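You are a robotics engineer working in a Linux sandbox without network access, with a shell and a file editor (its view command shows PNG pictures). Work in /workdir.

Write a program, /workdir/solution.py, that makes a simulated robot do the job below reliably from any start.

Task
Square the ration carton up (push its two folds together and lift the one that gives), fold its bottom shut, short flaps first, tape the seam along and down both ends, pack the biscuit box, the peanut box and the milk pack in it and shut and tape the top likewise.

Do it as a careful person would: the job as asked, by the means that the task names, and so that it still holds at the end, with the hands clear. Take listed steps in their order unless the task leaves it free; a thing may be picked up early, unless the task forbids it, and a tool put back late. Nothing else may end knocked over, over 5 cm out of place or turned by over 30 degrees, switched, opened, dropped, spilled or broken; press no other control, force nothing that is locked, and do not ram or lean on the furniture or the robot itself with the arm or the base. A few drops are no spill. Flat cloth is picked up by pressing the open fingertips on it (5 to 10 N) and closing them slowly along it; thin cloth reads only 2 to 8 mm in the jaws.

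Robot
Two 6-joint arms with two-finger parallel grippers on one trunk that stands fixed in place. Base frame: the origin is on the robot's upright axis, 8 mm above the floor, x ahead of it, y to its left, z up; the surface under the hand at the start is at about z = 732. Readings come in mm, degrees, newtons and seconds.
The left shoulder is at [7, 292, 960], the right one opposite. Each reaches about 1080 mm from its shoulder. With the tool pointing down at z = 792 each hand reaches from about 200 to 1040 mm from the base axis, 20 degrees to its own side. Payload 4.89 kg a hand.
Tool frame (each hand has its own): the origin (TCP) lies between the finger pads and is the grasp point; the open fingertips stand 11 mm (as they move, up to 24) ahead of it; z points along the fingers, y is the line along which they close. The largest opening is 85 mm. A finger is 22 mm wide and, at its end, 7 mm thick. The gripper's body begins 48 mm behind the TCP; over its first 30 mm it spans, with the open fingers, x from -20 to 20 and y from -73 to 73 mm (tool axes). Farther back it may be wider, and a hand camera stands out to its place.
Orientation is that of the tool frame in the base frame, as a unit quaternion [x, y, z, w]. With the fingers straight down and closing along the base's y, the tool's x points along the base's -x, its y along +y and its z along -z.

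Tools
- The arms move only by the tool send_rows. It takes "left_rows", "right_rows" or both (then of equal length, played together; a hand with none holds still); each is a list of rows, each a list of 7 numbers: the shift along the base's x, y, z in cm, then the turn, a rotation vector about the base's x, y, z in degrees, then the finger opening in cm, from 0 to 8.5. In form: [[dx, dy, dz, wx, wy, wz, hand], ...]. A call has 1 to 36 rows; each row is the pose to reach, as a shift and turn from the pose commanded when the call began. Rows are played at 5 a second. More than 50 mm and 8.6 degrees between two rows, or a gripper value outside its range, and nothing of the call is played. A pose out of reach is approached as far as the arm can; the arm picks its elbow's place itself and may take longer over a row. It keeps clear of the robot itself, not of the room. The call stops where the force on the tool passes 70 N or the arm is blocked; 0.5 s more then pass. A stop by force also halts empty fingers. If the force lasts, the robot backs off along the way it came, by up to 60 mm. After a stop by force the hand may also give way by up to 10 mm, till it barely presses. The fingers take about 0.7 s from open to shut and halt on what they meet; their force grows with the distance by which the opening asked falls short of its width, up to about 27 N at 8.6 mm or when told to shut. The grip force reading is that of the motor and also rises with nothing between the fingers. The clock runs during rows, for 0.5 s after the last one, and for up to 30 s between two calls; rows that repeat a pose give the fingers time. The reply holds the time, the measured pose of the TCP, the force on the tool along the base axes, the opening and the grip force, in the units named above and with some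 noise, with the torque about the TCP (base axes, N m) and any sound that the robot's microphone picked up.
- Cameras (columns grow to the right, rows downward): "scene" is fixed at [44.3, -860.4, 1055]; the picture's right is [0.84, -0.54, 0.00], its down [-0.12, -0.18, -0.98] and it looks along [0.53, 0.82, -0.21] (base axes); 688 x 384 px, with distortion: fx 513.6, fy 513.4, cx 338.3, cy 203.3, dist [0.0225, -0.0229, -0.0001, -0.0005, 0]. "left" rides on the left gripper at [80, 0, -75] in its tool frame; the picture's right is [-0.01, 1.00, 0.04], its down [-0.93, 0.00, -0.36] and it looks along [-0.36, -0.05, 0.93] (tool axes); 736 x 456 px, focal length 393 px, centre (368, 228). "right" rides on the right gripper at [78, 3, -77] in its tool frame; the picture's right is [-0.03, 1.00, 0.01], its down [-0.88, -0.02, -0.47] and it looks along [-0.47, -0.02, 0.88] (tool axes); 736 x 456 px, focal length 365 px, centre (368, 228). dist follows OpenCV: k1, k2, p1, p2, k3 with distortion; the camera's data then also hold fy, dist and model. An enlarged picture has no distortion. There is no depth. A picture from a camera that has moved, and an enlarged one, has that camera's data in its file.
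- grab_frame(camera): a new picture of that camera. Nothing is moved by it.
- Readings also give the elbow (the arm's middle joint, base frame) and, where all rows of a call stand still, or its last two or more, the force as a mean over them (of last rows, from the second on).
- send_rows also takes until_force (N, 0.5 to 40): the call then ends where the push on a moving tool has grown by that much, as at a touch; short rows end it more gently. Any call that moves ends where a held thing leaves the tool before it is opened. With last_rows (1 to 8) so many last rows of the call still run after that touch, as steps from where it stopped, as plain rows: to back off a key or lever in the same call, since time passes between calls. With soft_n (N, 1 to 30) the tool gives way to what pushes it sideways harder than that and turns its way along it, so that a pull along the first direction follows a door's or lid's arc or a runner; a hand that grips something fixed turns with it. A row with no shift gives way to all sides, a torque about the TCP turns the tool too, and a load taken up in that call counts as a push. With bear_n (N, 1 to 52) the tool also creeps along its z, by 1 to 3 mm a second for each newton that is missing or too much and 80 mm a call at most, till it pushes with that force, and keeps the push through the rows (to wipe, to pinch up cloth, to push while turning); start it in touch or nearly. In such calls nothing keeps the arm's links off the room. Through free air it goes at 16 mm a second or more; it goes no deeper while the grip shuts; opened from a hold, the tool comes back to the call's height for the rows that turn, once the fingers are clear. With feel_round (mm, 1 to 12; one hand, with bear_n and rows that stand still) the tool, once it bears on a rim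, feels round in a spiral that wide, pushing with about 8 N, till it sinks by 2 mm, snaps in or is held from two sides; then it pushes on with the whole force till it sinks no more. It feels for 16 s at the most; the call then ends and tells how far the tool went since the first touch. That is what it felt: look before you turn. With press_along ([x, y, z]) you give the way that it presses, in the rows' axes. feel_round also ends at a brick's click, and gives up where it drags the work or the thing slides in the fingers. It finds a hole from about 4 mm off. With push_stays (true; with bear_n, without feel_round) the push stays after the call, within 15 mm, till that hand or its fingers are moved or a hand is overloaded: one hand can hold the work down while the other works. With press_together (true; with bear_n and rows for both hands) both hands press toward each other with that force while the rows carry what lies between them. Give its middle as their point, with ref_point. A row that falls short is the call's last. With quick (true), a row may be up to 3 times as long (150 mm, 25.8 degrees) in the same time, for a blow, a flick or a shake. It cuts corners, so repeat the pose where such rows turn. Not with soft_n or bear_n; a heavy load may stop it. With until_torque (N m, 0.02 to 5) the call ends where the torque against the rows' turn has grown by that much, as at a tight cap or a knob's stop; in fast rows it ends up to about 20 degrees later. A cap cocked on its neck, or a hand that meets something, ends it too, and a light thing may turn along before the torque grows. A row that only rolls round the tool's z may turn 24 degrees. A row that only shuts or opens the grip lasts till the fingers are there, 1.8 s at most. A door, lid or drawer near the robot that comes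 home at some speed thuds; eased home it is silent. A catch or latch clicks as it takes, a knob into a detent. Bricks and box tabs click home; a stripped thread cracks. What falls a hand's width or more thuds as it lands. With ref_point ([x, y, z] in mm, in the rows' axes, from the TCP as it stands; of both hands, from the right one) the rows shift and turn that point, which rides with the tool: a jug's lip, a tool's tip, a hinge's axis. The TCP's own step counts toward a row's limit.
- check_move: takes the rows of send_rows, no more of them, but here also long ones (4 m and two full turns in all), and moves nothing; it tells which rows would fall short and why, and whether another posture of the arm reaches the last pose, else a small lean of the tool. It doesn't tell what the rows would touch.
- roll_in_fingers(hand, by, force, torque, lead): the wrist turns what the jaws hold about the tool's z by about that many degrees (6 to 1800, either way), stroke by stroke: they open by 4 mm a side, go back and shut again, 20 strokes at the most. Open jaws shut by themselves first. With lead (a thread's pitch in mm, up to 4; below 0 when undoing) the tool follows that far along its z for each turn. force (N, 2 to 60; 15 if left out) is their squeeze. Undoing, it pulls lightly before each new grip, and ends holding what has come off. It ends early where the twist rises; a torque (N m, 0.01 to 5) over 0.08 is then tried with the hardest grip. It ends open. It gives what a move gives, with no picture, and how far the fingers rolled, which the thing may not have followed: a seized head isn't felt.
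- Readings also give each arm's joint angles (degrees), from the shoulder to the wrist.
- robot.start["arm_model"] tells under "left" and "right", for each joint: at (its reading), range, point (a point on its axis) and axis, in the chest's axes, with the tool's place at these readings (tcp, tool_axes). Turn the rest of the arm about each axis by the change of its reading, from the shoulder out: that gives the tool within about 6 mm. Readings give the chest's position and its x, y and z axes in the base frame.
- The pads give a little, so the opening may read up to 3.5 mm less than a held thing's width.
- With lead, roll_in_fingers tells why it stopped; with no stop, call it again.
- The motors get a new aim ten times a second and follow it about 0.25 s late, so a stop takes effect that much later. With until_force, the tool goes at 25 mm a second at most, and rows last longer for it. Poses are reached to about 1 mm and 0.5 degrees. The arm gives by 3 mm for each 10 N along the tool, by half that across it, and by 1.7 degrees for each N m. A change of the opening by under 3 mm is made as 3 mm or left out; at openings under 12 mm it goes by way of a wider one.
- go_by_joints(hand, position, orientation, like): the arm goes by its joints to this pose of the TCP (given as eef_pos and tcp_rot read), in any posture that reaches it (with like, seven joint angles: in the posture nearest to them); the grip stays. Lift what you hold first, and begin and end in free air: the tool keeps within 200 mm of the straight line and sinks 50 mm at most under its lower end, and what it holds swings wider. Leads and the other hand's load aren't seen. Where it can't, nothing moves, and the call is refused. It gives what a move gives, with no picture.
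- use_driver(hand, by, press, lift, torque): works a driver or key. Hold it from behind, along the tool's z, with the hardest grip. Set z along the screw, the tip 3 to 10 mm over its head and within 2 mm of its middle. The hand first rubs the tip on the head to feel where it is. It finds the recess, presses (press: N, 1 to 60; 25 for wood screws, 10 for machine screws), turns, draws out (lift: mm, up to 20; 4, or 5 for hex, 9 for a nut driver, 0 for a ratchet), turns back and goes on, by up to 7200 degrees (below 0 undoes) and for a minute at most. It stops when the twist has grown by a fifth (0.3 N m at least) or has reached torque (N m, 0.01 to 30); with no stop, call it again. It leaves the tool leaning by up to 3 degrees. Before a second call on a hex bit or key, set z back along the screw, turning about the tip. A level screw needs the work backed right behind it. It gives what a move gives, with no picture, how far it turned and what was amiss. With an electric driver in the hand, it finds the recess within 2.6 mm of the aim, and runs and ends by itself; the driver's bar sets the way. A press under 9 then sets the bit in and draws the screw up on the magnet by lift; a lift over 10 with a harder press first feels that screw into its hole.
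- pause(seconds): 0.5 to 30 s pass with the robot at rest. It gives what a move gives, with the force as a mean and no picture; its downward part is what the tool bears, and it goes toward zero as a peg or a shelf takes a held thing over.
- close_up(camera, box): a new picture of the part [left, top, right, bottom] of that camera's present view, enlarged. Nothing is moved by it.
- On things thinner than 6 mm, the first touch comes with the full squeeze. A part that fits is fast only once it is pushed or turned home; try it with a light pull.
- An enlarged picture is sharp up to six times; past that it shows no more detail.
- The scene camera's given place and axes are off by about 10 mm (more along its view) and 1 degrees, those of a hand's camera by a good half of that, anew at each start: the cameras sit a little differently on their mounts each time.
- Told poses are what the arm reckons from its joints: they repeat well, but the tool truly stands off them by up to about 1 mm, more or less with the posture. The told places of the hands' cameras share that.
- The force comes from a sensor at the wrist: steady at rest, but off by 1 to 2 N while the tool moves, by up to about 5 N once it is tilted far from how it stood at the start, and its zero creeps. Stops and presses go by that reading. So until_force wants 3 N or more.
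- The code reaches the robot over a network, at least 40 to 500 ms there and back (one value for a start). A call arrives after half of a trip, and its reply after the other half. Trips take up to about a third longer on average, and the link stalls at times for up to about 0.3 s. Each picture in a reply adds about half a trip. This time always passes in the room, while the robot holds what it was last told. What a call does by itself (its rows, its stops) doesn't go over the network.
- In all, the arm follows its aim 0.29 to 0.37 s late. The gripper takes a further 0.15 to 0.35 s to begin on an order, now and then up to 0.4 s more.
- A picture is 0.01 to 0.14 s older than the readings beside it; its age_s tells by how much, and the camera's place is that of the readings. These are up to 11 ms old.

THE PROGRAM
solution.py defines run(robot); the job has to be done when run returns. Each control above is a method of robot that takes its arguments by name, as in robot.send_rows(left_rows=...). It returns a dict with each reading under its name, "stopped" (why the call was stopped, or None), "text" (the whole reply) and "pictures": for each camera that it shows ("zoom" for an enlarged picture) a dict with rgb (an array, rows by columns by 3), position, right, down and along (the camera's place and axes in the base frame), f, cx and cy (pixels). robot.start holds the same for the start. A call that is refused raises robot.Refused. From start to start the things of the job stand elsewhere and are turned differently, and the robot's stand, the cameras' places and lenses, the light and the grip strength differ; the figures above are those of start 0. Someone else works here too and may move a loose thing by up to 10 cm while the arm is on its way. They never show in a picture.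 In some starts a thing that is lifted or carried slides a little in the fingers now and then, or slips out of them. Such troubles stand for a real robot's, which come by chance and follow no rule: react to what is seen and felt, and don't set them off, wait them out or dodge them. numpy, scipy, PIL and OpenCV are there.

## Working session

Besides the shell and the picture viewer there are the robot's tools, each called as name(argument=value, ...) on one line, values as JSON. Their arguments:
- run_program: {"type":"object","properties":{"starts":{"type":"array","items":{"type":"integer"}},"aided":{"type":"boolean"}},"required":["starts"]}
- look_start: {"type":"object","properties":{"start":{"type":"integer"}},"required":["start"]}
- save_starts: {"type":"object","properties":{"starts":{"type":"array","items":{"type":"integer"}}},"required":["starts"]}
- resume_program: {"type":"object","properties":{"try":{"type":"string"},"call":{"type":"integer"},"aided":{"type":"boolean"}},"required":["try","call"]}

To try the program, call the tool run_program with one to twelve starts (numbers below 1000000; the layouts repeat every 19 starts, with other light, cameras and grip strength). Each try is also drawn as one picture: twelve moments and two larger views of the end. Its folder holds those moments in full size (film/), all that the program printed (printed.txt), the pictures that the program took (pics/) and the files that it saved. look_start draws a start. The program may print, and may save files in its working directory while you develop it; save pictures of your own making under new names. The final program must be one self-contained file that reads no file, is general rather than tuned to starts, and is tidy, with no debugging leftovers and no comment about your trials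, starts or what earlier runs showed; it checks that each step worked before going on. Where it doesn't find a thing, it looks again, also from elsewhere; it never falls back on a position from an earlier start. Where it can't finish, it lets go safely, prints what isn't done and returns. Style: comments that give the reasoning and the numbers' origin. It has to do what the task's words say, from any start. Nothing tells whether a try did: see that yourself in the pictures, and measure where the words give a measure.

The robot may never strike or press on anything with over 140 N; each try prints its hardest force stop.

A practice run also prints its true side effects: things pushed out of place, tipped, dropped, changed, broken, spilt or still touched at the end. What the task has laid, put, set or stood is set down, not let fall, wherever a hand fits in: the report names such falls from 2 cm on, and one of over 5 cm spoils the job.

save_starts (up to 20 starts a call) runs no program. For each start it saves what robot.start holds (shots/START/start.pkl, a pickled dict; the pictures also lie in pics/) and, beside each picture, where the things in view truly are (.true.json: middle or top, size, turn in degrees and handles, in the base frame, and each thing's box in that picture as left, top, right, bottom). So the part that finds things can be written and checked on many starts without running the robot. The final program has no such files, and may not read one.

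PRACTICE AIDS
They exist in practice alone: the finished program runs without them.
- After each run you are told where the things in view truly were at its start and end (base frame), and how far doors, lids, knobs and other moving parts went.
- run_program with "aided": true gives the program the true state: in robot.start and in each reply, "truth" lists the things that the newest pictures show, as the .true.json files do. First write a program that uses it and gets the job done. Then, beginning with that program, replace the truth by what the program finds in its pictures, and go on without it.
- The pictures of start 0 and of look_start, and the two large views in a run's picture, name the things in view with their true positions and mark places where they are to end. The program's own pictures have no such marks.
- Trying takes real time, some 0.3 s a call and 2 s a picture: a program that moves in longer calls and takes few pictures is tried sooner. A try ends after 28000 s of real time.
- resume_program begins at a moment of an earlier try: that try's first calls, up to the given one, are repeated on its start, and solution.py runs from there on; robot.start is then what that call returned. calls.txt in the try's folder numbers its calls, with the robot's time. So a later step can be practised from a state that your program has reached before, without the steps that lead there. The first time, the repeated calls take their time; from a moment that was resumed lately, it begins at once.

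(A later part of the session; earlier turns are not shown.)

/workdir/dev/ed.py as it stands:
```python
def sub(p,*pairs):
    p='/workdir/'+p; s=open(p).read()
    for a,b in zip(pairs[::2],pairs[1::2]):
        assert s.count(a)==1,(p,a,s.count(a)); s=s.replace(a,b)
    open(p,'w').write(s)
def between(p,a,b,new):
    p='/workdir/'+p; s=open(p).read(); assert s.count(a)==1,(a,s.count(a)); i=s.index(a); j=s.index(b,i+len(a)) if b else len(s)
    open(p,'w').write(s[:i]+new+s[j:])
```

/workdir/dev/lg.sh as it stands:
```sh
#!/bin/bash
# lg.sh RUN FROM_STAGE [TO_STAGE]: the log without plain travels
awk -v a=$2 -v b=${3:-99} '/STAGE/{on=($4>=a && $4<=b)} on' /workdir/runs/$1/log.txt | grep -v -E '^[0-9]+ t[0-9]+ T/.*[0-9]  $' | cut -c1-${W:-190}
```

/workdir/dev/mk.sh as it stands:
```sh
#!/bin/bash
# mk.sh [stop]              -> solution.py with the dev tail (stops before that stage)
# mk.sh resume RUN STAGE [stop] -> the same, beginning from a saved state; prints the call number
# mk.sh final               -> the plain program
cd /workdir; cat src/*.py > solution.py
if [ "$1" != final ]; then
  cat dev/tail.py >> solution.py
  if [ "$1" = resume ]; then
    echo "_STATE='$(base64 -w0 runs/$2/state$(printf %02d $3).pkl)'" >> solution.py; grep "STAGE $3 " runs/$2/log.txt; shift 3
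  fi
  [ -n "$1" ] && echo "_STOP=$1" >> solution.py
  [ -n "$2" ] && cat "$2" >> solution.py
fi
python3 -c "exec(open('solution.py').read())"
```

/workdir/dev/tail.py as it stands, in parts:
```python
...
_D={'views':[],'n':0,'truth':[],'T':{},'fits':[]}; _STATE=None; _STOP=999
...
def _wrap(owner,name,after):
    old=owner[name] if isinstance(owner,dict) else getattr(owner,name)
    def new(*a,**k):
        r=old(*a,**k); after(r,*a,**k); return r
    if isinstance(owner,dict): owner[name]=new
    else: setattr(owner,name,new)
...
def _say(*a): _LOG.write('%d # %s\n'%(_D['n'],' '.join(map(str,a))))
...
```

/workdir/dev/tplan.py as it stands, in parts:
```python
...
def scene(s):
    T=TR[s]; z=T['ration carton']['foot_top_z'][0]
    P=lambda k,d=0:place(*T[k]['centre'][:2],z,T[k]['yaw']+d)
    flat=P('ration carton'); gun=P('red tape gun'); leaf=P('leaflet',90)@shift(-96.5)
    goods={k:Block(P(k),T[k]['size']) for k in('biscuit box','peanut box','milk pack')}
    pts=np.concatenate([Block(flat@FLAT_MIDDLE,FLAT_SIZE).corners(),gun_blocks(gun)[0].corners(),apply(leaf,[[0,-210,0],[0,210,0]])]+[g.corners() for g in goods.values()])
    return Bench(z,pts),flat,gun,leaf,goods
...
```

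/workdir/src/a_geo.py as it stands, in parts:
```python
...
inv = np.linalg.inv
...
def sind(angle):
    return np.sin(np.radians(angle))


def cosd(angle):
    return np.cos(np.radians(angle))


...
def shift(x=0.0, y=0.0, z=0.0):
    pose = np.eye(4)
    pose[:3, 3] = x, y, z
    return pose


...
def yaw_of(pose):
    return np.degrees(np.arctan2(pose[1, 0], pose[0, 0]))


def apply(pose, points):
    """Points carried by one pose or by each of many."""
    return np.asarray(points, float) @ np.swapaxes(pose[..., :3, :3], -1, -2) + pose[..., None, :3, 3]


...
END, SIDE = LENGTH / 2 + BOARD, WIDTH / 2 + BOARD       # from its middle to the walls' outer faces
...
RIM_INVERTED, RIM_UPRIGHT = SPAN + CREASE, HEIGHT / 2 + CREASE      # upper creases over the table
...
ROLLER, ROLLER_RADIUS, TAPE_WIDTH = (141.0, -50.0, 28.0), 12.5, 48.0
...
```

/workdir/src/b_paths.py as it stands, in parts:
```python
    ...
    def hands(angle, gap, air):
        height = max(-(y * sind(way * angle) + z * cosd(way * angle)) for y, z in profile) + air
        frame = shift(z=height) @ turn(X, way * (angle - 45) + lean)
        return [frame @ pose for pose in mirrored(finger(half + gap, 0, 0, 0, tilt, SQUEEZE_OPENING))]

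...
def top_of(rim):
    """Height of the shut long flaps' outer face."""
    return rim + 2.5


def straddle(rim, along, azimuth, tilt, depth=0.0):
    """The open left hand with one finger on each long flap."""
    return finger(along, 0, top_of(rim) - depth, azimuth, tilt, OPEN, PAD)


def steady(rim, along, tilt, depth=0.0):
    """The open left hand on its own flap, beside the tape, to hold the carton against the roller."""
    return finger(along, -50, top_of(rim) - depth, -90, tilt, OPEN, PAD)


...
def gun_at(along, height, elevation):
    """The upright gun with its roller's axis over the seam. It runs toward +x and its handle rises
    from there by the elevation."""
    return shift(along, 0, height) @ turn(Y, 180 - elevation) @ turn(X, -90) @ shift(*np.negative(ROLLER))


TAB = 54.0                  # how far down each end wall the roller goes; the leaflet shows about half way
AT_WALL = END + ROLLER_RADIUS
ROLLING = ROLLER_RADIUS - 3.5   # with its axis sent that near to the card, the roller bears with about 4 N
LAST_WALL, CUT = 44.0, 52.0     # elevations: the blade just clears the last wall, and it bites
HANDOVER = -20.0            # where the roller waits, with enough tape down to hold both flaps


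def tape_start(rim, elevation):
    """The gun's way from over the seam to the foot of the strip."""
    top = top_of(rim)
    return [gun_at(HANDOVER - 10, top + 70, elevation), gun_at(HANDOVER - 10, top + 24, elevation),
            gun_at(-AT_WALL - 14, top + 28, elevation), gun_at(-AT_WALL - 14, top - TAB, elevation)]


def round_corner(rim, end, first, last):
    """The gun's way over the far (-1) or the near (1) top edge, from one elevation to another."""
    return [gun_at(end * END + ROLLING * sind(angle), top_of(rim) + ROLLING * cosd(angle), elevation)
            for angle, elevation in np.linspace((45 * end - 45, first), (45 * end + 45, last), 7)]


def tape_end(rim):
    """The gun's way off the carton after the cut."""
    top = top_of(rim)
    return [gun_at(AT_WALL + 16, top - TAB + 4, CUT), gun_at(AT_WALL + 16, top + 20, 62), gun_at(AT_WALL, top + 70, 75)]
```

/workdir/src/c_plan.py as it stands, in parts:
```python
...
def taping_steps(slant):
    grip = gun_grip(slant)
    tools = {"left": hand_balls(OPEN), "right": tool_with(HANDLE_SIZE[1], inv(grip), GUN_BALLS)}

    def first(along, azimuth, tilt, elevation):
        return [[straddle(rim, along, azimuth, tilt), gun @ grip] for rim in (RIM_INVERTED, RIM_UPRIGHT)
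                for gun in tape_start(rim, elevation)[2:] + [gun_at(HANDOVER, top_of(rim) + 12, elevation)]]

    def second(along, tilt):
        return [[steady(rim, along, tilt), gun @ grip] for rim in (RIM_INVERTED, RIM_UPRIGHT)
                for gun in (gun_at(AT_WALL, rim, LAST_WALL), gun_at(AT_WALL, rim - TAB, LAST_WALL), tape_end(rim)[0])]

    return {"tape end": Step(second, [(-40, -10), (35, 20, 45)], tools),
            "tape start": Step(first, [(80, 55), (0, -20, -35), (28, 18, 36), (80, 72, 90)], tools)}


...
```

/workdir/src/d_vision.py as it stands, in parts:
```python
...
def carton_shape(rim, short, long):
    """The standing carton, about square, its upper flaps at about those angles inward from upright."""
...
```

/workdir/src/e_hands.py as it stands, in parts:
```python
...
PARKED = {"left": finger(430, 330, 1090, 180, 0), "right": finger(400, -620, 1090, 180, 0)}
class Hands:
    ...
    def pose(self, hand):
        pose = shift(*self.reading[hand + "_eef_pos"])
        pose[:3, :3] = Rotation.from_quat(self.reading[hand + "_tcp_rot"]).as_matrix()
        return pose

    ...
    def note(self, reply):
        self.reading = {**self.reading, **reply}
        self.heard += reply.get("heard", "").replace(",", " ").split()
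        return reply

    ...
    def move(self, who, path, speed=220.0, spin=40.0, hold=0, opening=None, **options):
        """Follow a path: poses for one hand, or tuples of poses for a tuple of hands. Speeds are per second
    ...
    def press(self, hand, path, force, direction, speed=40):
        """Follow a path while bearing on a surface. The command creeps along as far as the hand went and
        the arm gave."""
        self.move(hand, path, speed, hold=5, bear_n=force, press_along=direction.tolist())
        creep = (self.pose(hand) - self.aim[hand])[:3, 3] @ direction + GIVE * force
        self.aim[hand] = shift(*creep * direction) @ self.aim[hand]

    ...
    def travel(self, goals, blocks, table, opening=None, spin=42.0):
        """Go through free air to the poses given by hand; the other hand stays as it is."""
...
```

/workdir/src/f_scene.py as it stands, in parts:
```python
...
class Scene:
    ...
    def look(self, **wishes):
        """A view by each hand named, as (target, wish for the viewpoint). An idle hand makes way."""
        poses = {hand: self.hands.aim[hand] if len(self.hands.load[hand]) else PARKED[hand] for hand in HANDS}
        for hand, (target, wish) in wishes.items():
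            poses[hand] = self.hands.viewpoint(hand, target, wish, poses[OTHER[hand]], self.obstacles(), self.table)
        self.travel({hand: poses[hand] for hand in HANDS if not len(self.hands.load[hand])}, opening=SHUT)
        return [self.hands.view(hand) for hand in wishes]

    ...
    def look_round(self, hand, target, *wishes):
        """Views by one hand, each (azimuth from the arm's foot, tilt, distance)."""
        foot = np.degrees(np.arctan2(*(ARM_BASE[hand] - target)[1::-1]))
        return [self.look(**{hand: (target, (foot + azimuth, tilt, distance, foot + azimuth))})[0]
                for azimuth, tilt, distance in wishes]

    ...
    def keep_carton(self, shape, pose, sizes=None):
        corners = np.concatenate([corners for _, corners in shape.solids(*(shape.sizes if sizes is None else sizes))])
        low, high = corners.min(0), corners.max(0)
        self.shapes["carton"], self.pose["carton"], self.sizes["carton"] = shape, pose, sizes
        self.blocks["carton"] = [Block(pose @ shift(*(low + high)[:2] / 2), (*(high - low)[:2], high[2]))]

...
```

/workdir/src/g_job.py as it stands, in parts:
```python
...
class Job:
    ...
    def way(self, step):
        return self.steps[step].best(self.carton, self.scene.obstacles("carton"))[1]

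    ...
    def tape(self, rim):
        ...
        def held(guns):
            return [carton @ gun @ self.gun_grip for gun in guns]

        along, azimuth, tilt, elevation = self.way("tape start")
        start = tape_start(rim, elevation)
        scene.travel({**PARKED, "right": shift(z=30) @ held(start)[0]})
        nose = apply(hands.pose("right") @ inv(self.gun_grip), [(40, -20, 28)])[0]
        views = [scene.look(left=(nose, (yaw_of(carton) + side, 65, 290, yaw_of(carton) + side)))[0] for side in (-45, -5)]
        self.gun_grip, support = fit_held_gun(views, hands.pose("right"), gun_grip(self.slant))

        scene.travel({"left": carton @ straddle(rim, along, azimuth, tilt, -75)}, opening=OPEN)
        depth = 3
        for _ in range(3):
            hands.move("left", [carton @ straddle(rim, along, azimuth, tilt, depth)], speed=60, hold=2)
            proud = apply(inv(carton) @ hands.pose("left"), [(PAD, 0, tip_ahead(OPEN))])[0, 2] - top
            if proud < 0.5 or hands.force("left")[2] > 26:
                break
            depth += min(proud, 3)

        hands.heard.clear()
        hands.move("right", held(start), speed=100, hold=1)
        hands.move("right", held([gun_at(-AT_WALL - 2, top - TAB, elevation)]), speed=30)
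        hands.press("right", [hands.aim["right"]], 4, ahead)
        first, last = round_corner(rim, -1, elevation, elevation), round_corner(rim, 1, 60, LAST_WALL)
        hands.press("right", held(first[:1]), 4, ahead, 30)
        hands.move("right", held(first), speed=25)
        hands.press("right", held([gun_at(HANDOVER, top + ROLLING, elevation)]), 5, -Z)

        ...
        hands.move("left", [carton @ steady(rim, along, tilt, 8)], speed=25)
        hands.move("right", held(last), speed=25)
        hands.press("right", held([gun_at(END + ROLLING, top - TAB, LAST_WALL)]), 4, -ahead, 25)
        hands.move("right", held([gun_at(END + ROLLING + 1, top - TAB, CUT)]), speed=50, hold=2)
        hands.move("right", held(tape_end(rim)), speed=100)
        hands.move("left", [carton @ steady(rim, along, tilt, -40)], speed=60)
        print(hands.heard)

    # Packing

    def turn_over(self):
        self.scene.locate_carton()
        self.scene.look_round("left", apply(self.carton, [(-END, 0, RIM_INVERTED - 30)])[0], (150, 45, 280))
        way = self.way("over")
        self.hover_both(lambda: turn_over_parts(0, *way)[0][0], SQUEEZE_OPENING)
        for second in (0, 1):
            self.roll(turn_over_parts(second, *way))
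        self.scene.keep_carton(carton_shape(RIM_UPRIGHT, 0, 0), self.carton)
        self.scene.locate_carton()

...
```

View /workdir/dev/m.png

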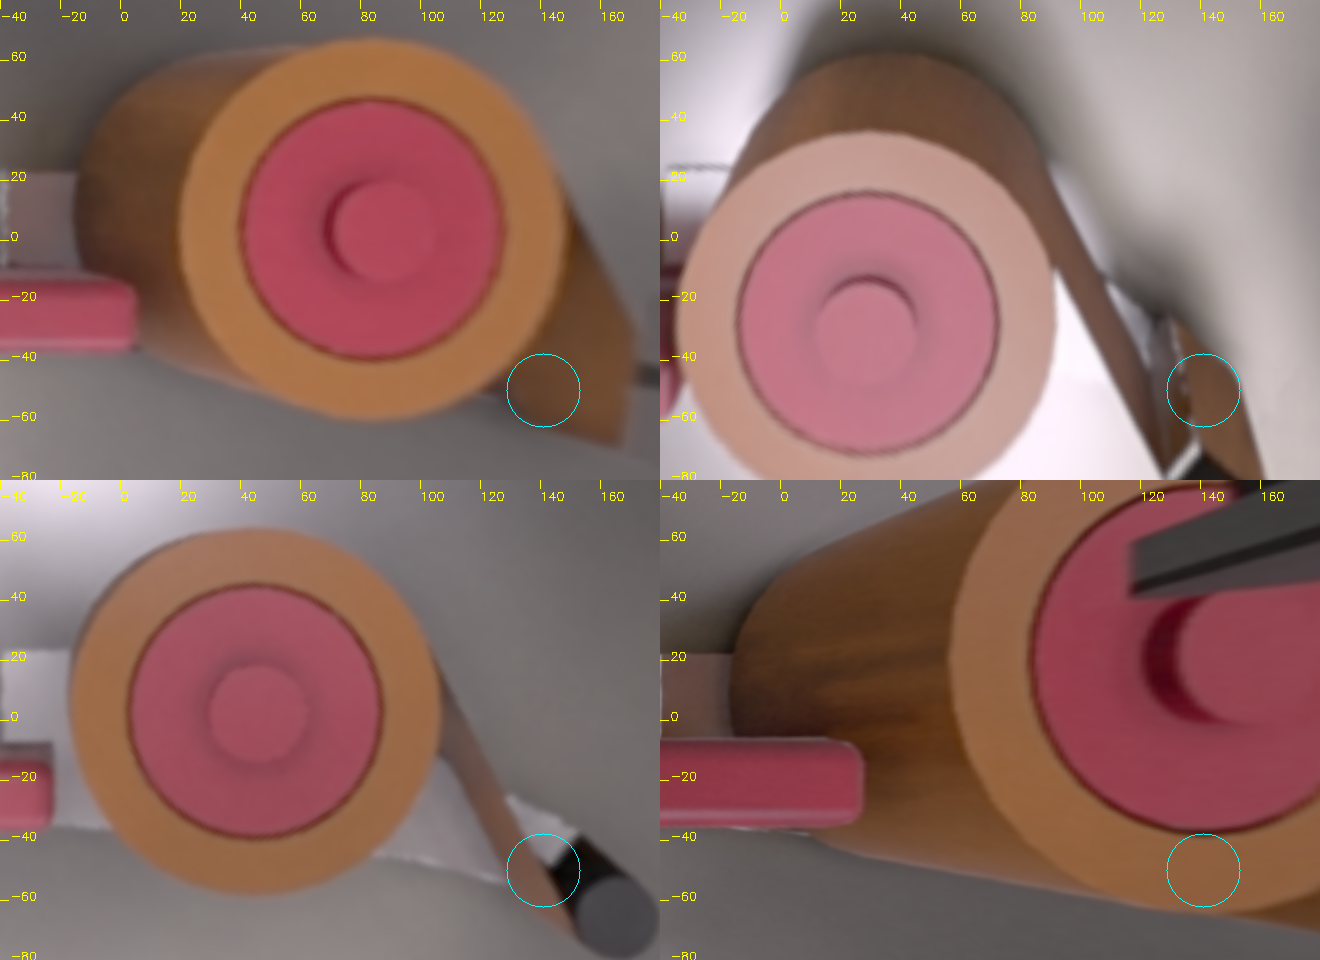

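```bash
cd /workdir && cat > /tmp/e.py <<'EOF'
exec(open('/workdir/dev/ed.py').read())
between('src/b_paths.py','TAB = 54.0','def tape_start','''TAB = 54.0                  # how far down each end wall the roller goes; the leaflet shows about half way
AT_WALL = END + ROLLER_RADIUS
BEARING = 5.0               # tape sticks from about 3 N, and over 8 N across the gun pry the fingers open
LAST_WALL, CUT = 44.0, 52.0     # elevations: the blade just clears the last wall, and it bites
HANDOVER = -20.0            # where the roller waits, with enough tape down to hold both flaps


def gun_on(along, height, facing, elevation):
    """Where to send the gun for its roller to bear on a point of the card, which faces that many degrees from up
    toward +x. The roller is on a long lever: it gives by 1.4 mm a newton across the gun, by 0.25 along it."""
    normal, axis = np.array([sind(facing), cosd(facing)]), np.array([cosd(elevation), sind(elevation)])
    give = BEARING * (1.4 * normal - 1.15 * (normal @ axis) * axis)
    return gun_at(*((along, height) + ROLLER_RADIUS * normal - give), elevation)


''')
between('src/b_paths.py','    return [gun_at(end * END + ROLLING','def tape_end','''    return [gun_on(end * END, top_of(rim), *angles) for angles in np.linspace((45 * end - 45, first), (45 * end + 45, last), 10)]


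''')
sub('src/c_plan.py','(80, 72, 90)','(84, 79, 90)')
between('src/g_job.py','        hands.heard.clear()','    # Packing','''        def bear(guns, facing, speed, force=BEARING):
            """Roll on from where the first of these poses has turned out to be."""
            path = held(guns)
            path = shift(*(hands.aim["right"] - path[0])[:3, 3]) @ np.array(path)
            hands.press("right", path, force, -sind(facing) * ahead - cosd(facing) * Z, speed)

        hands.heard.clear()
        first, last = round_corner(rim, -1, elevation, elevation), round_corner(rim, 1, 52, LAST_WALL)
        foot, waiting = gun_on(-END, top - TAB, -90, elevation), gun_on(HANDOVER, top, 0, elevation)
        hands.move("right", held(start), speed=100, hold=1)
        hands.move("right", held([shift(-10) @ foot]), speed=30, hold=1)
        bear([shift(-10) @ foot, shift(-6) @ foot], -90, 10)
        bear([foot, first[0]], -90, 25)
        bear(first, -45, 25, 4)
        bear([first[-1], waiting], 0, 40)

        hands.move("left", [carton @ straddle(rim, along, azimuth, tilt, -50)], speed=60)
        scene.keep_carton(carton_shape(rim, 90, 90), carton)
        scene.travel({"left": PARKED["left"]})
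        bear([waiting, shift(-12) @ last[0]], 0, 40)
        along, tilt = self.way("tape end")
        scene.travel({"left": carton @ steady(rim, along, tilt, -30)})
        hands.move("left", [carton @ steady(rim, along, tilt, -5)], speed=80)
        hands.move("left", [carton @ steady(rim, along, tilt, 8)], speed=25)
        bear([shift(-12) @ last[0]] + last, 45, 25, 4)
        bear([last[-1], gun_on(END, top - TAB, 90, LAST_WALL)], 90, 25)
        bear([gun_on(END, top - TAB, 90, angle) for angle in np.linspace(LAST_WALL, CUT, 5)], 90, 50)
        hands.move("right", held(tape_end(rim)), speed=100)
        hands.move("left", [carton @ steady(rim, along, tilt, -40)], speed=60)
        print(hands.heard)

''')
EOF
python3 /tmp/e.py
cat > dev/x_zoom.py <<'EOF'

# dev: a scene close-up after each press
def _zoom(job,p,half=110):
    r=job.hands.robot
    if 'sc' not in _D: _D['sc']={k:v for k,v in r.grab_frame(camera='scene')['pictures']['scene'].items() if k!='rgb'}; _D['n']+=1
    c=_D['sc']; d=np.asarray(p)-c['position']; z=d@c['along']; u=c['cx']+c['f']*(d@c['right'])/z; v=c['cy']+c['f']*(d@c['down'])/z
    u=np.clip(u,half,687-half); v=np.clip(v,half*.6,383-half*.6)
    job.hands.note(r.close_up(camera='scene',box=[int(u-half),int(v-half*.6),int(u+half),int(v+half*.6)]))
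def _after_press(r,s,*a,**k):
    job=_D['job']; p=apply(s.pose('right')@inv(job.gun_grip),[ROLLER]); q=apply(inv(job.carton),p)[0]
    _say('roller',np.round(q,1)); _zoom(job,p[0],80)
_wrap(Hands,'press',_after_press)
EOF
dev/mk.sh resume 031_start0 8 13 dev/x_zoom.py
```

```text
128 # STAGE 8 tape the bottom
```

resume_program(try="031_start0", call=128, aided=true)

```text
start 0: the program ran to its end; ended at 564 s after 143 calls; force stops 0; side effects: none; picture: runs/032_start0/film.png
truly, at the start (base frame, mm): ration carton middle [402.0, -167.0, 733.0], turned -79.0 degrees; biscuit box middle [342.0, 41.0, 752.0], turned 13.0 degrees; ration carton inside top [353.0, -176.0, 805.0], turned -79.0 degrees; peanut box middle [453.0, 114.0, 749.0], turned 12.0 degrees; milk pack middle [620.0, 25.0, 777.0], turned 42.0 degrees; ration carton left top flap middle [481.0, -116.0, 740.0], turned to 0.0 degrees (shut 90.0, open 0.0); ration carton right wall middle [435.0, -339.0, 736.0], turned to 2.0 degrees (shut 90.0, open 0.0); ration carton back wall middle [429.0, -304.0, 742.0], turned to 178.0 degrees (shut 90.0, open 0.0); ration carton right top flap middle [521.0, -322.0, 736.0], turned to -0.0 degrees (shut 90.0, open 0.0); ration carton back top flap middle [518.0, -287.0, 742.0], turned to 0.0 degrees (shut 90.0, open 0.0); ration carton front top flap middle [492.0, -149.0, 733.0], turned to 0.0 degrees (shut 90.0, open 0.0); ration carton right bottom flap middle [350.0, -355.0, 736.0], turned to -0.0 degrees (shut 90.0, open 0.0); ration carton back bottom flap middle [339.0, -321.0, 742.0], turned to 0.0 degrees (shut 90.0, open 0.0); ration carton left wall middle [396.0, -132.0, 740.0], turned to 2.0 degrees (shut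 90.0, open 0.0); red tape gun middle [468.0, -621.0, 760.0], turned 32.0 degrees; leaflet middle [784.0, -217.0, 864.0], turned -95.0 degrees
truly, at the end (base frame, mm): ration carton middle [516.0, -106.0, 789.0], turned 15.0 degrees; biscuit box middle [473.0, -190.0, 759.0], turned 105.0 degrees; ration carton inside top [534.0, -176.0, 740.0], turned 15.0 degrees; peanut box middle [579.0, -160.0, 756.0], turned 106.0 degrees; milk pack middle [526.0, -174.0, 781.0], turned 106.0 degrees; ration carton front top flap middle [508.0, -79.0, 866.0], turned to -52.0 degrees (shut 90.0, open 0.0); ration carton left top flap middle [428.0, -203.0, 877.0], turned to 0.0 degrees (shut 90.0, open 0.0); ration carton back top flap middle [554.0, -273.0, 867.0], turned to -51.4 degrees (shut 90.0, open 0.0); ration carton right top flap middle [634.0, -149.0, 877.0], turned to -0.0 degrees (shut 90.0, open 0.0); ration carton left wall middle [428.0, -204.0, 789.0], turned to 92.3 degrees (shut 90.0, open 0.0); ration carton back wall middle [547.0, -246.0, 789.0], turned to 87.7 degrees (shut 90.0, open 0.0); ration carton left bottom flap middle [463.0, -196.0, 737.0], turned to 89.7 degrees (shut 90.0, open 0.0); ration carton right wall middle [634.0, -149.0, 789.0], turned to 92.3 degrees (shut 90.0, open 0.0); ration carton front bottom flap middle [525.0, -141.0, 733.0], turned to 89.9 degrees (shut 90.0, open 0.0)
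truly, parts that move: ration carton left top flap turns from 90 (shut) to 0 (open) degrees: 0 at the start, 0 to 0 on the way, 0 at the end; ration carton right wall turns from 90 (shut) to 0 (open) degrees: 2 at the start, 2 to 135 on the way, 92.3 at the end; ration carton back wall turns from 90 (shut) to 0 (open) degrees: 178 at the start, 45 to 178 on the way, 87.7 at the end; ration carton right top flap turns from 90 (shut) to 0 (open) degrees: -0 at the start, -0 to -0 on the way, -0 at the end; ration carton back top flap turns from 90 (shut) to 0 (open) degrees: 0 at the start, -88 to 1.2 on the way, -51.4 at the end; ration carton front top flap turns from 90 (shut) to 0 (open) degrees: 0 at the start, -88.9 to 1 on the way, -52 at the end; ration carton right bottom flap turns from 90 (shut) to 0 (open) degrees: -0 at the start, -0 to 145.7 on the way, 89.7 at the end; ration carton back bottom flap turns from 90 (shut) to 0 (open) degrees: 0 at the start, 0 to 89.8 on the way, 89.8 at the end
['rip', 'rip', 'rip', 'rip', 'rip', 'rip', 'snap', 'rip', 'rip', 'snap']
real 363
```

```bash
cd /workdir && W=170 dev/lg.sh 032_start0 8 13; ls runs/032_start0/pics/*zoom*png; cat dev/mont.py; python3 dev/mont.py dev/m.png 4 420 runs/032_start0/pics/*zoom*.png
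```

```text
128 # STAGE 8 tape the bottom
128 # way tape start (80, 0, 28, 79) 24
131 = W87 B 88 88 48 48 T - - - - C[508, -98, 858] y-160.0 t90 M[ 529.5 -167.5  858. ]
133 = W87 B 88 88 48 48 T - - - - M[ 529.5 -167.5  858. ]
133 # held gun [[-1.9 -2.8  2.7]] 0.52
135 t276 tape L(1.8 0.4 13.2) R(-1.3 -0.2 -4.5) w 87.6 22.1  
136 t277 tape L(2.0 -0.3 14.4) R(-1.1 -0.2 -4.5) w 87.6 22.1  
137 t278 tape L(1.7 -0.2 14.3) R(-1.3 -0.2 -4.4) w 87.6 22.1  
138 t283 tape L(1.9 -0.8 14.2) R(-1.0 -0.4 -3.8) w 87.6 22.1  
139 t284 tape L(2.0 -0.4 13.8) R(-0.7 0.1 -4.6) w 87.6 22.1  
140 t286 press/bear/tape L(0.7 -0.8 14.1) R(2.0 0.8 -4.6) w 87.6 22.1  
140 # roller [-118.4   -0.7  129.2]
142 = W87 B 89 89 86 84 T - 0 0 0 C[507, -98, 858] y-160.0 t90 M[ 529.  -167.   858.5]
143 t291 press/bear/tape L(-0.3 -1.3 13.6) R(2.3 1.5 -4.3) w 87.6 22.1 rip 
143 # roller [-115.5   -0.6  185. ]
144 = W87 B 89 89 86 84 T 0 0 0 0 M[ 528.5 -167.   858.5]
145 t295 press/bear/tape L(-2.8 -1.2 13.5) R(4.3 1.2 -4.2) w 88.0 22.3  
145 # roller [-108.     0.4  193.2]
146 = W88 B 89 89 86 85 T - 0 0 0 C[507, -100, 859] y-161.0 t90 M[ 528.5 -168.5  859.5]
147 t299 press/bear/tape L(-1.8 -3.8 9.6) R(0.3 1.2 5.1) w 87.6 28.3 rip, rip 
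147 # roller [-16.8  -1.6 192.2]
148 = W92 B 90 90 90 88 T - 0 1 0 C[508, -108, 858] y-166.0 t90 M[ 529.5 -176.5  858. ]
149 t301 tape L(0.2 -1.0 -0.5) R(-0.1 0.0 9.6) w 85.2 22.3 rip ['stopped in row 3 (left hand): the held thing left the tool']
150 t302 carry_on/tape L(0.3 -0.8 -0.1) R(0.4 1.3 26.1) w 85.2 22.3  
151 t304 carry_on/tape L(0.2 -1.5 -0.3) R(0.3 1.2 26.7) w 85.2 22.3  
153 t315 press/bear/tape L(-0.1 -0.5 -0.5) R(-1.2 -1.5 -0.1) w 85.2 22.1 rip, rip, snap, rip 
153 # roller [108.9   0.3 196. ]
154 = W92 B 90 90 90 89 T - 0 0 1 C[509, -109, 858] y-166.0 t90 M[ 529.5 -178.5  858. ]
154 # way tape end (-40, 35) 23
156 t319 tape L(-1.6 -0.5 0.4) R(-1.4 -1.1 -0.5) w 85.2 22.1  
157 t321 tape L(-1.9 -1.2 14.3) R(-1.0 -0.9 -1.1) w 85.6 22.1  
158 t325 press/bear/tape L(-1.8 -0.6 14.3) R(-4.0 -2.1 -3.7) w 85.6 22.1 rip 
158 # roller [125.    0.5 179.4]
159 = W92 B 90 90 90 89 T 0 - 0 1 C[509, -109, 858] y-166.0 t90 M[ 529.5 -178.5  858. ]
160 t330 press/bear/tape L(-1.7 -1.0 14.5) R(-4.5 -3.1 -3.8) w 85.6 22.1  
160 # roller [1.248e+02 1.000e-01 1.244e+02]
162 t333 press/bear/tape L(-1.7 -0.8 14.3) R(-1.8 -1.6 -4.7) w 85.6 22.1 snap 
162 # roller [131.3   0.9 128. ]
164 t336 tape L(-1.9 -0.6 14.2) R(-1.1 -0.6 -5.3) w 85.6 22.1  
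165 t338 tape L(-2.0 -1.3 0.1) R(-1.4 -0.8 -4.9) w 85.2 22.1  
165 # STAGE 9 return the gun
165 # raising 80
167 t347 return_gun L(0.0 -1.3 -0.1) R(-0.2 -1.1 -3.5) w 85.2 22.1  
168 t349 touch/return_gun L(0.4 -1.6 0.0) R(-0.5 -1.7 -2.8) w 85.2 22.1  ['stopped in row 3 (right hand): touch']
169 t350 grip/return_gun L(0.1 -1.5 0.0) R(-0.1 -1.2 0.6) w 85.2 50.9  
170 t352 return_gun L(-0.4 -1.3 0.0) R(-0.6 -1.4 0.2) w 85.2 50.9  
170 # STAGE 10 turn the carton over
172 = W92 B 90 90 90 89 T - 0 0 1 C[509, -109, 858] y-166.0 t90 M[ 529.5 -178.   858. ]
173 # fit locate_carton/turn_over (527.6 -177.8 731.3 -165.5) [91.1 89.7 90.  78.6 85.5] 0.59 from (529.0 -166.7 731.3 -159.7)
173 # spot find/locate_carton/turn_over (529.0 -184.7 731.3 -171.7) 0.49
173 # fit locate_carton/turn_over (527.9 -177.9 731.3 -165.4) [91.4 89.7 90.  82.7 70.7] 0.54 from 
175 = W92 B 90 90 90 89 T - 0 - - C[509, -109, 858] y-166.0 t90
176 # fit locate_carton/turn_over (528.4 -177.5 731.3 -165.5) [91.8 89.6 90.  80.5 86. ] 0.61 from (529.0 -166.7 731.3 -159.7)
178 = W92 B 90 90 90 89 T - 0 0 1 C[509, -109, 858] y-166.0 t90 M[ 529.5 -178.   858. ]
178 # way over (-1, 12, 33) 26
180 = W92 B - 90 90 89 T 0 0 0 1 C[509, -109, 858] y-166.0 t90 M[ 529.5 -178.   858. ]
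181 # fit still_there/hover/turn_over (530.9 -181.7 731.3 -163.2) [91.9 89.6 90.  85.  88.8] 0.61 from (528.4 -177.5 731.3 -165.5)
182 t373 roll/turn_over L(-1.7 0.5 0.3) R(-1.2 -2.5 0.7) w 70.0 70.8  
183 t375 roll/turn_over L(-4.5 10.5 0.5) R(1.8 -14.1 -0.1) w 70.3 71.2  
184 t380 roll/turn_over L(-4.1 11.2 -0.2) R(2.5 -10.0 -0.4) w 70.3 71.2  
185 t381 roll/turn_over L(-5.2 11.2 1.9) R(3.6 -7.3 4.6) w 71.2 72.5  
186 t383 roll/turn_over L(-2.1 -0.6 0.9) R(-0.2 2.0 -1.3) w 70.0 70.3  ['stopped in row 3 (right hand): the held thing left the tool']
187 t385 carry_on/roll/turn_over L(-1.6 0.0 -0.1) R(-0.9 1.3 -1.2) w 70.0 70.3  
188 t389 roll/turn_over L(-2.5 0.0 0.4) R(-1.7 -3.1 1.0) w 70.0 70.3  
189 t391 roll/turn_over L(-2.7 12.7 2.8) R(-0.5 -16.6 0.0) w 71.5 71.5  
190 t396 roll/turn_over L(-2.8 11.3 -1.4) R(0.4 -11.0 0.0) w 71.2 71.5  
191 t397 roll/turn_over L(-3.0 12.2 0.8) R(-0.3 -10.7 3.3) w 71.2 71.5  
192 t399 roll/turn_over L(-2.0 0.5 0.1) R(-0.7 1.5 -1.0) w 70.0 70.3  ['stopped in row 3 (right hand): the held thing left the tool']
193 t401 carry_on/roll/turn_over L(-1.5 -0.1 0.6) R(-0.1 1.5 -0.6) w 70.0 70.3  
195 = W92 B - - 90 - T 0 0 0 1 C[512, -107, 789] y15.0 t89 M[ 529.  -177.5  790. ]
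196 = W92 B 90 - 90 - T 0 0 0 1 C[512, -107, 789] y15.0 t89 M[ 529.  -177.5  790. ]
196 # fit locate_carton/turn_over (527.7 -175.0 731.3 -165.4) [88.2 -0.7 -1.1 -4.   1.4] 0.84 from (528.4 -177.5 731.3 -165.5)
196 # STAGE 11 open its top
196 # way spread (20,) 34
198 = W92 B 90 90 90 89 T 0 0 0 1 C[512, -107, 789] y15.0 t89 M[ 529.  -177.5  790. ]
199 # fit still_there/hover/spread (527.1 -176.2 731.3 -164.9) [87.9  0.1 -1.6  0.5 -0.7] 0.38 from (527.7 -175.0 731.3 -165.4)
200 t412 spread L(-0.8 -3.7 5.0) R(-0.7 2.2 4.3) w 0.0 0.0  
201 t422 wait/spread L(-0.8 -3.2 4.2) R(-0.3 1.7 3.3) w 0.0 0.0  
202 t425 spread L(-0.7 -1.0 -0.6) R(-0.6 0.1 -1.0) w 0.0 0.0  
204 = W92 B 89 - 90 89 T 0 0 -52 -51 C[512, -107, 789] y15.0 t90 M[ 528. -177.  789.]
205 # fit locate_carton/spread (527.6 -175.8 731.3 -164.4) [ 87.4  -0.6  -0.9 -52.2 -51.4] 0.65 from (527.7 -175.0 731.3 -165.4)
205 # STAGE 12 pack the goods
207 = W- B 89 89 90 89 T 0 0 -52 -51 C[512, -107, 789] y15.0 t90
209 = W92 B 89 89 90 89 T 0 0 -52 -51 C[512, -107, 789] y15.0 t90 M[ 528. -177.  789.]
211 = W92 B 89 - 90 89 T 0 0 -52 -51 C[512, -107, 789] y15.0 t90 M[ 528. -177.  789.]
211 # spot find/locate/pack (335.5 32.9 731.3 18.0) 0.60
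211 # fit locate/pack (341.3 38.5 731.3 13.6) [121.5  48.6  40.2] 0.83 from 
211 # plan pick 35 left
213 = W92 B 89 89 90 89 T 0 0 -52 -51 C[512, -107, 789] y15.0 t90 M[ 528. -177.  789.]
214 # fit still_there/hover/pack (338.9 42.4 731.3 13.5) [122.8  48.8  40.4] 0.88 from (341.3 38.5 731.3 13.6)
215 t444 pack L(-0.3 -1.3 0.0) R(-0.2 0.6 -0.4) w 64.8 64.8  
216 t447 grip/pack L(-1.0 -0.7 1.2) R(0.0 0.5 -0.3) w 46.0 64.8  
217 t449 pack L(-0.2 -1.3 -0.8) R(0.1 0.6 -0.2) w 46.0 64.8  
220 t457 pack L(0.6 -0.6 -1.5) R(-0.1 0.3 -0.5) w 46.0 64.8  
221 t460 touch/pack L(0.1 -0.8 0.8) R(0.0 0.4 -0.5) w 46.0 64.8  ['stopped in row 10 (left hand): touch']
222 t462 grip/pack L(0.7 -0.3 -0.2) R(-0.1 0.3 -0.3) w 64.3 64.8  
223 t465 pack L(-0.2 -0.9 -0.5) R(0.1 0.4 -0.3) w 64.3 64.8  
224 = W92 B 89 89 90 89 T 0 0 -52 -51 C[515, -106, 789] y15.0 t90 M[ 531.  -176.5  789. ]
228 = W92 B 89 89 90 - T 0 0 -52 - C[515, -106, 789] y15.0 t90 M[ 531.  -176.5  789. ]
230 = W92 B 89 89 90 89 T 0 0 -52 -51 C[515, -106, 789] y15.0 t90 M[ 531.  -176.5  789. ]
230 # spot find/locate/pack (452.7 113.3 731.3 12.0) 0.49
230 # fit locate/pack (452.8 113.0 731.3 12.0) [89.4 53.  34.1] 0.80 from 
230 # plan pick 35 left
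233 = W92 B - 89 90 89 T 0 0 -52 -51 C[515, -106, 789] y15.0 t90 M[ 531.  -176.5  789. ]
233 # fit still_there/hover/pack (451.9 116.4 731.3 11.9) [92.9 52.9 34.3] 0.80 from (452.8 113.0 731.3 12.0)
234 t482 pack L(-0.4 -0.9 0.0) R(0.4 -0.2 -0.2) w 69.6 69.1  
235 t484 grip/pack L(-0.7 -0.5 0.5) R(0.6 -0.4 0.2) w 50.9 69.1  
236 t486 pack L(0.1 -1.0 -0.6) R(0.2 -0.2 0.0) w 50.9 69.1  
239 t495 pack L(0.5 -0.7 -0.9) R(-0.1 0.1 0.6) w 50.9 69.1  
240 t498 touch/pack L(1.1 -0.3 0.9) R(0.1 -0.2 0.3) w 50.9 69.1  ['stopped in row 11 (left hand): touch']
241 t499 grip/pack L(0.7 -0.4 0.0) R(0.1 -0.2 0.5) w 69.1 69.1  
242 t502 pack L(0.6 -0.9 -0.6) R(0.2 -0.2 0.6) w 69.1 69.1  
249 # spot find/locate/pack (607.5 34.9 731.3 0.0) 0.44
249 # fit locate/pack (619.6 23.1 731.3 42.0) [39.4 31.6 93.8] 0.64 from 
255 # spot find/locate/pack (613.5 34.9 731.3 0.0) 0.37
255 # fit locate/pack (619.6 22.8 731.3 42.4) [39.8 32.1 91.8] 0.60 from 
255 # plan pick 15 left
258 # fit still_there/hover/pack (621.3 22.6 731.3 42.5) [44.  31.4 96.3] 0.82 from (619.6 22.8 731.3 42.4)
259 t539 pack L(-0.9 -0.9 0.1) R(0.3 0.3 0.1) w 48.8 48.0  
260 t540 grip/pack L(-1.0 -1.0 0.3) R(0.3 0.3 0.0) w 29.5 48.0  
261 t542 pack L(0.3 -0.1 -1.1) R(0.3 0.4 0.0) w 29.5 48.0  
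263 = W92 B 89 89 90 89 T 0 0 -52 -51 C[515, -106, 789] y15.0 t90 M[ 531.  -176.5  789. ]
264 t550 pack L(-0.5 0.3 -0.2) R(0.1 0.0 -0.1) w 29.5 48.0  
265 t553 touch/pack L(-1.9 -1.3 1.5) R(-0.3 0.5 -0.1) w 29.5 48.0  ['stopped in row 10 (left hand): touch']
266 t555 grip/pack L(-1.3 -1.0 1.2) R(-0.1 0.3 -0.2) w 48.4 48.0  
267 t558 pack L(-1.6 -0.5 0.1) R(-0.3 0.3 0.0) w 48.4 48.0  
268 = W92 B 89 89 89 89 T 0 0 -52 -51 C[516, -106, 789] y15.0 t90 M[ 531.  -176.5  789. ]
270 = W92 B 89 - 89 - T 0 0 -52 -51 C[516, -106, 789] y15.0 t90 M[ 531.  -176.5  789. ]
271 # fit locate_carton/pack (530.9 -175.3 731.3 -164.7) [ 87.5  -0.7  -0.6 -51.7 -51.3] 0.65 from (527.6 -175.8 731.3 -164.4)
271 # STAGE 13 fold the top's short flaps
runs/032_start0/pics/173_zoom.png
runs/032_start0/pics/175_zoom.png
runs/032_start0/pics/177_zoom.png
runs/032_start0/pics/179_zoom.png
runs/032_start0/pics/186_zoom.png
runs/032_start0/pics/192_zoom.png
runs/032_start0/pics/194_zoom.png
runs/032_start0/pics/196_zoom.png
#!/usr/bin/env python3
"""mont.py out cols width files..."""
import sys
from PIL import Image, ImageDraw
out,cols,w=sys.argv[1],int(sys.argv[2]),int(sys.argv[3])
fs=sys.argv[4:]
ims=[Image.open(f).convert('RGB') for f in fs]
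ims=[im.resize((w,int(im.height*w/im.width)),Image.LANCZOS) for im in ims]
h=max(im.height for im in ims)
rows=(len(ims)+cols-1)//cols
W=Image.new('RGB',(w*cols,h*rows))
for i,im in enumerate(ims):
    ImageDraw.Draw(im).text((3,3),fs[i].split('/')[-1][:-4],fill=(255,255,0))
    W.paste(im,((i%cols)*w,(i//cols)*h))
W.save(out)
```

View /workdir/runs/032_start0/film.png

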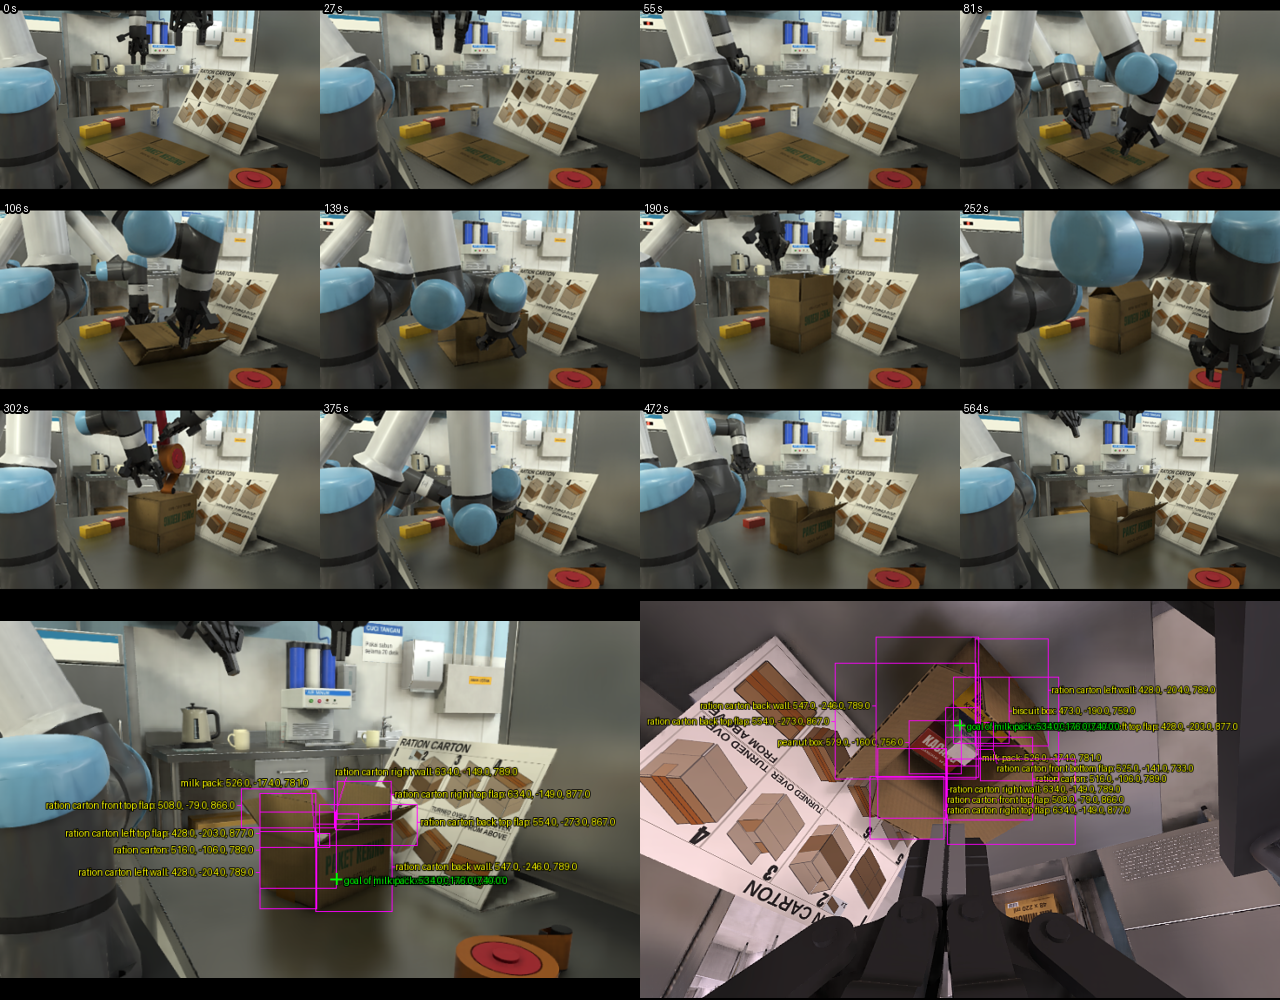

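View /workdir/dev/m.png

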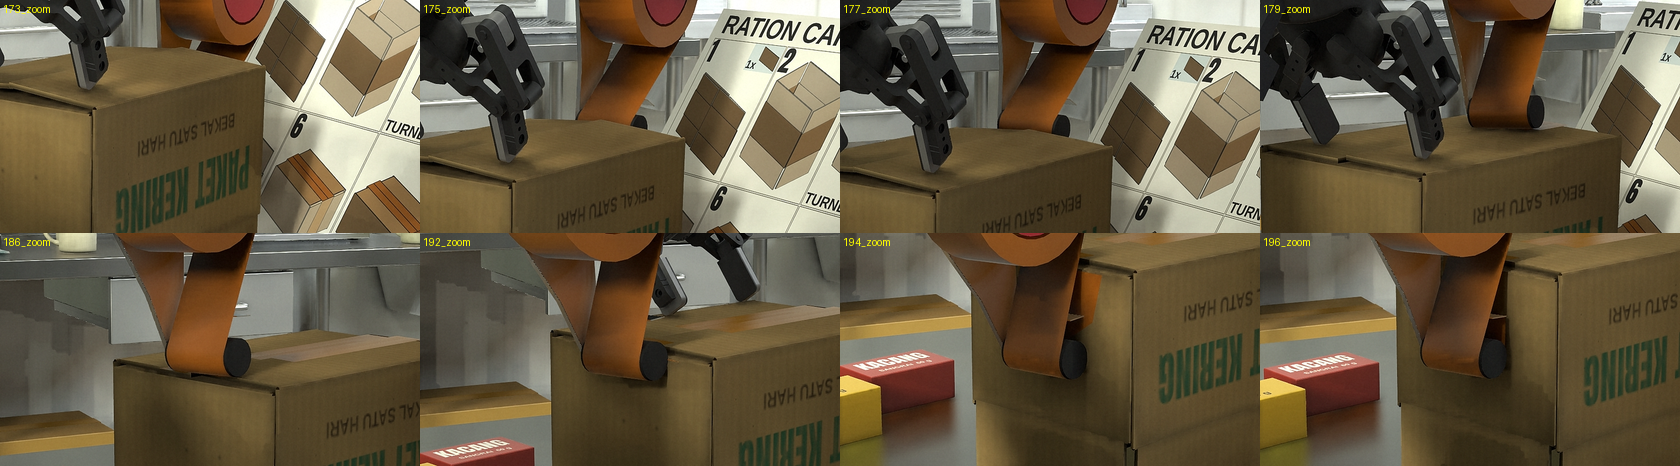

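```bash
cd /workdir && cat > /tmp/e.py <<'EOF'
exec(open('/workdir/dev/ed.py').read())
between('src/g_job.py','        depth = 3\n','        def bear(','''        hands.move("left", [carton @ straddle(rim, along, azimuth, tilt, 11)], speed=60, hold=2)

''')
sub('src/g_job.py','''        bear(first, -45, 25, 4)
        bear([first[-1], waiting], 0, 40)
''','''        hands.move("right", held(shift(z=3) @ np.array(first + [shift(6) @ first[-1]])), speed=25, hold=1)
        bear([first[-1], first[-1]], 0, 10)
        bear([shift(6) @ first[-1], waiting], 0, 40)
''','''        self.scene.look_round("left", apply(self.carton, [(-END, 0, RIM_INVERTED - 30)])[0], (150, 45, 280))
''','')
EOF
python3 /tmp/e.py
cat > dev/x_ends.py <<'EOF'

# dev: look at both ends after the gun is back
def _ends(r,job):
    rim=job.scene.shapes['carton'].args[0]; y=yaw_of(job.carton)
    for e,a in((-1,y+180),(1,y)):
        job.scene.look(left=(apply(job.carton,[(e*END,0,rim-20)])[0],(a,45,270,y-60)))
_wrap(Job,'return_gun',_ends)
EOF
cat dev/x_zoom.py dev/x_ends.py > /tmp/x.py
dev/mk.sh resume 031_start0 8 99 /tmp/x.py
```

```text
128 # STAGE 8 tape the bottom
```

resume_program(try="031_start0", call=128, aided=true)

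```text
start 0: the program ran to its end; ended at 743 s after 219 calls; force stops 0; side effects: none; picture: runs/033_start0/film.png
truly, at the start (base frame, mm): ration carton middle [402.0, -167.0, 733.0], turned -79.0 degrees; biscuit box middle [342.0, 41.0, 752.0], turned 13.0 degrees; ration carton inside top [353.0, -176.0, 805.0], turned -79.0 degrees; peanut box middle [453.0, 114.0, 749.0], turned 12.0 degrees; milk pack middle [620.0, 25.0, 777.0], turned 42.0 degrees; ration carton left top flap middle [481.0, -116.0, 740.0], turned to 0.0 degrees (shut 90.0, open 0.0); ration carton right wall middle [435.0, -339.0, 736.0], turned to 2.0 degrees (shut 90.0, open 0.0); ration carton back wall middle [429.0, -304.0, 742.0], turned to 178.0 degrees (shut 90.0, open 0.0); ration carton right top flap middle [521.0, -322.0, 736.0], turned to -0.0 degrees (shut 90.0, open 0.0); ration carton back top flap middle [518.0, -287.0, 742.0], turned to 0.0 degrees (shut 90.0, open 0.0); ration carton front top flap middle [492.0, -149.0, 733.0], turned to 0.0 degrees (shut 90.0, open 0.0); ration carton right bottom flap middle [350.0, -355.0, 736.0], turned to -0.0 degrees (shut 90.0, open 0.0); ration carton back bottom flap middle [339.0, -321.0, 742.0], turned to 0.0 degrees (shut 90.0, open 0.0); ration carton left wall middle [396.0, -132.0, 740.0], turned to 2.0 degrees (shut 90.0, open 0.0); red tape gun middle [468.0, -621.0, 760.0], turned 32.0 degrees; leaflet middle [784.0, -217.0, 864.0], turned -95.0 degrees
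truly, at the end (base frame, mm): ration carton middle [501.0, -100.0, 789.0], turned 19.0 degrees; red tape gun middle [462.0, -620.0, 760.0], turned 34.0 degrees
truly, parts that move: ration carton left top flap turns from 90 (shut) to 0 (open) degrees: 0 at the start, 0 to 145.7 on the way, 90 at the end; ration carton right wall turns from 90 (shut) to 0 (open) degrees: 2 at the start, 2 to 87.4 on the way, 87.4 at the end; ration carton back wall turns from 90 (shut) to 0 (open) degrees: 178 at the start, 92.6 to 178 on the way, 92.6 at the end; ration carton right top flap turns from 90 (shut) to 0 (open) degrees: -0 at the start, -0 to 145.1 on the way, 90.1 at the end; ration carton back top flap turns from 90 (shut) to 0 (open) degrees: 0 at the start, -88.4 to 90.4 on the way, 90.3 at the end; ration carton front top flap turns from 90 (shut) to 0 (open) degrees: 0 at the start, -87.6 to 90.4 on the way, 90.3 at the end; ration carton right bottom flap turns from 90 (shut) to 0 (open) degrees: -0 at the start, -0 to 90.1 on the way, 89.7 at the end; ration carton back bottom flap turns from 90 (shut) to 0 (open) degrees: 0 at the start, 0 to 90.4 on the way, 90 at the end
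['rip', 'rip', 'rip', 'rip', 'rip', 'rip', 'rip', 'rip', 'rip']
['rip', 'rip', 'rip', 'rip', 'rip', 'snap', 'rip', 'rip']
real 701
```

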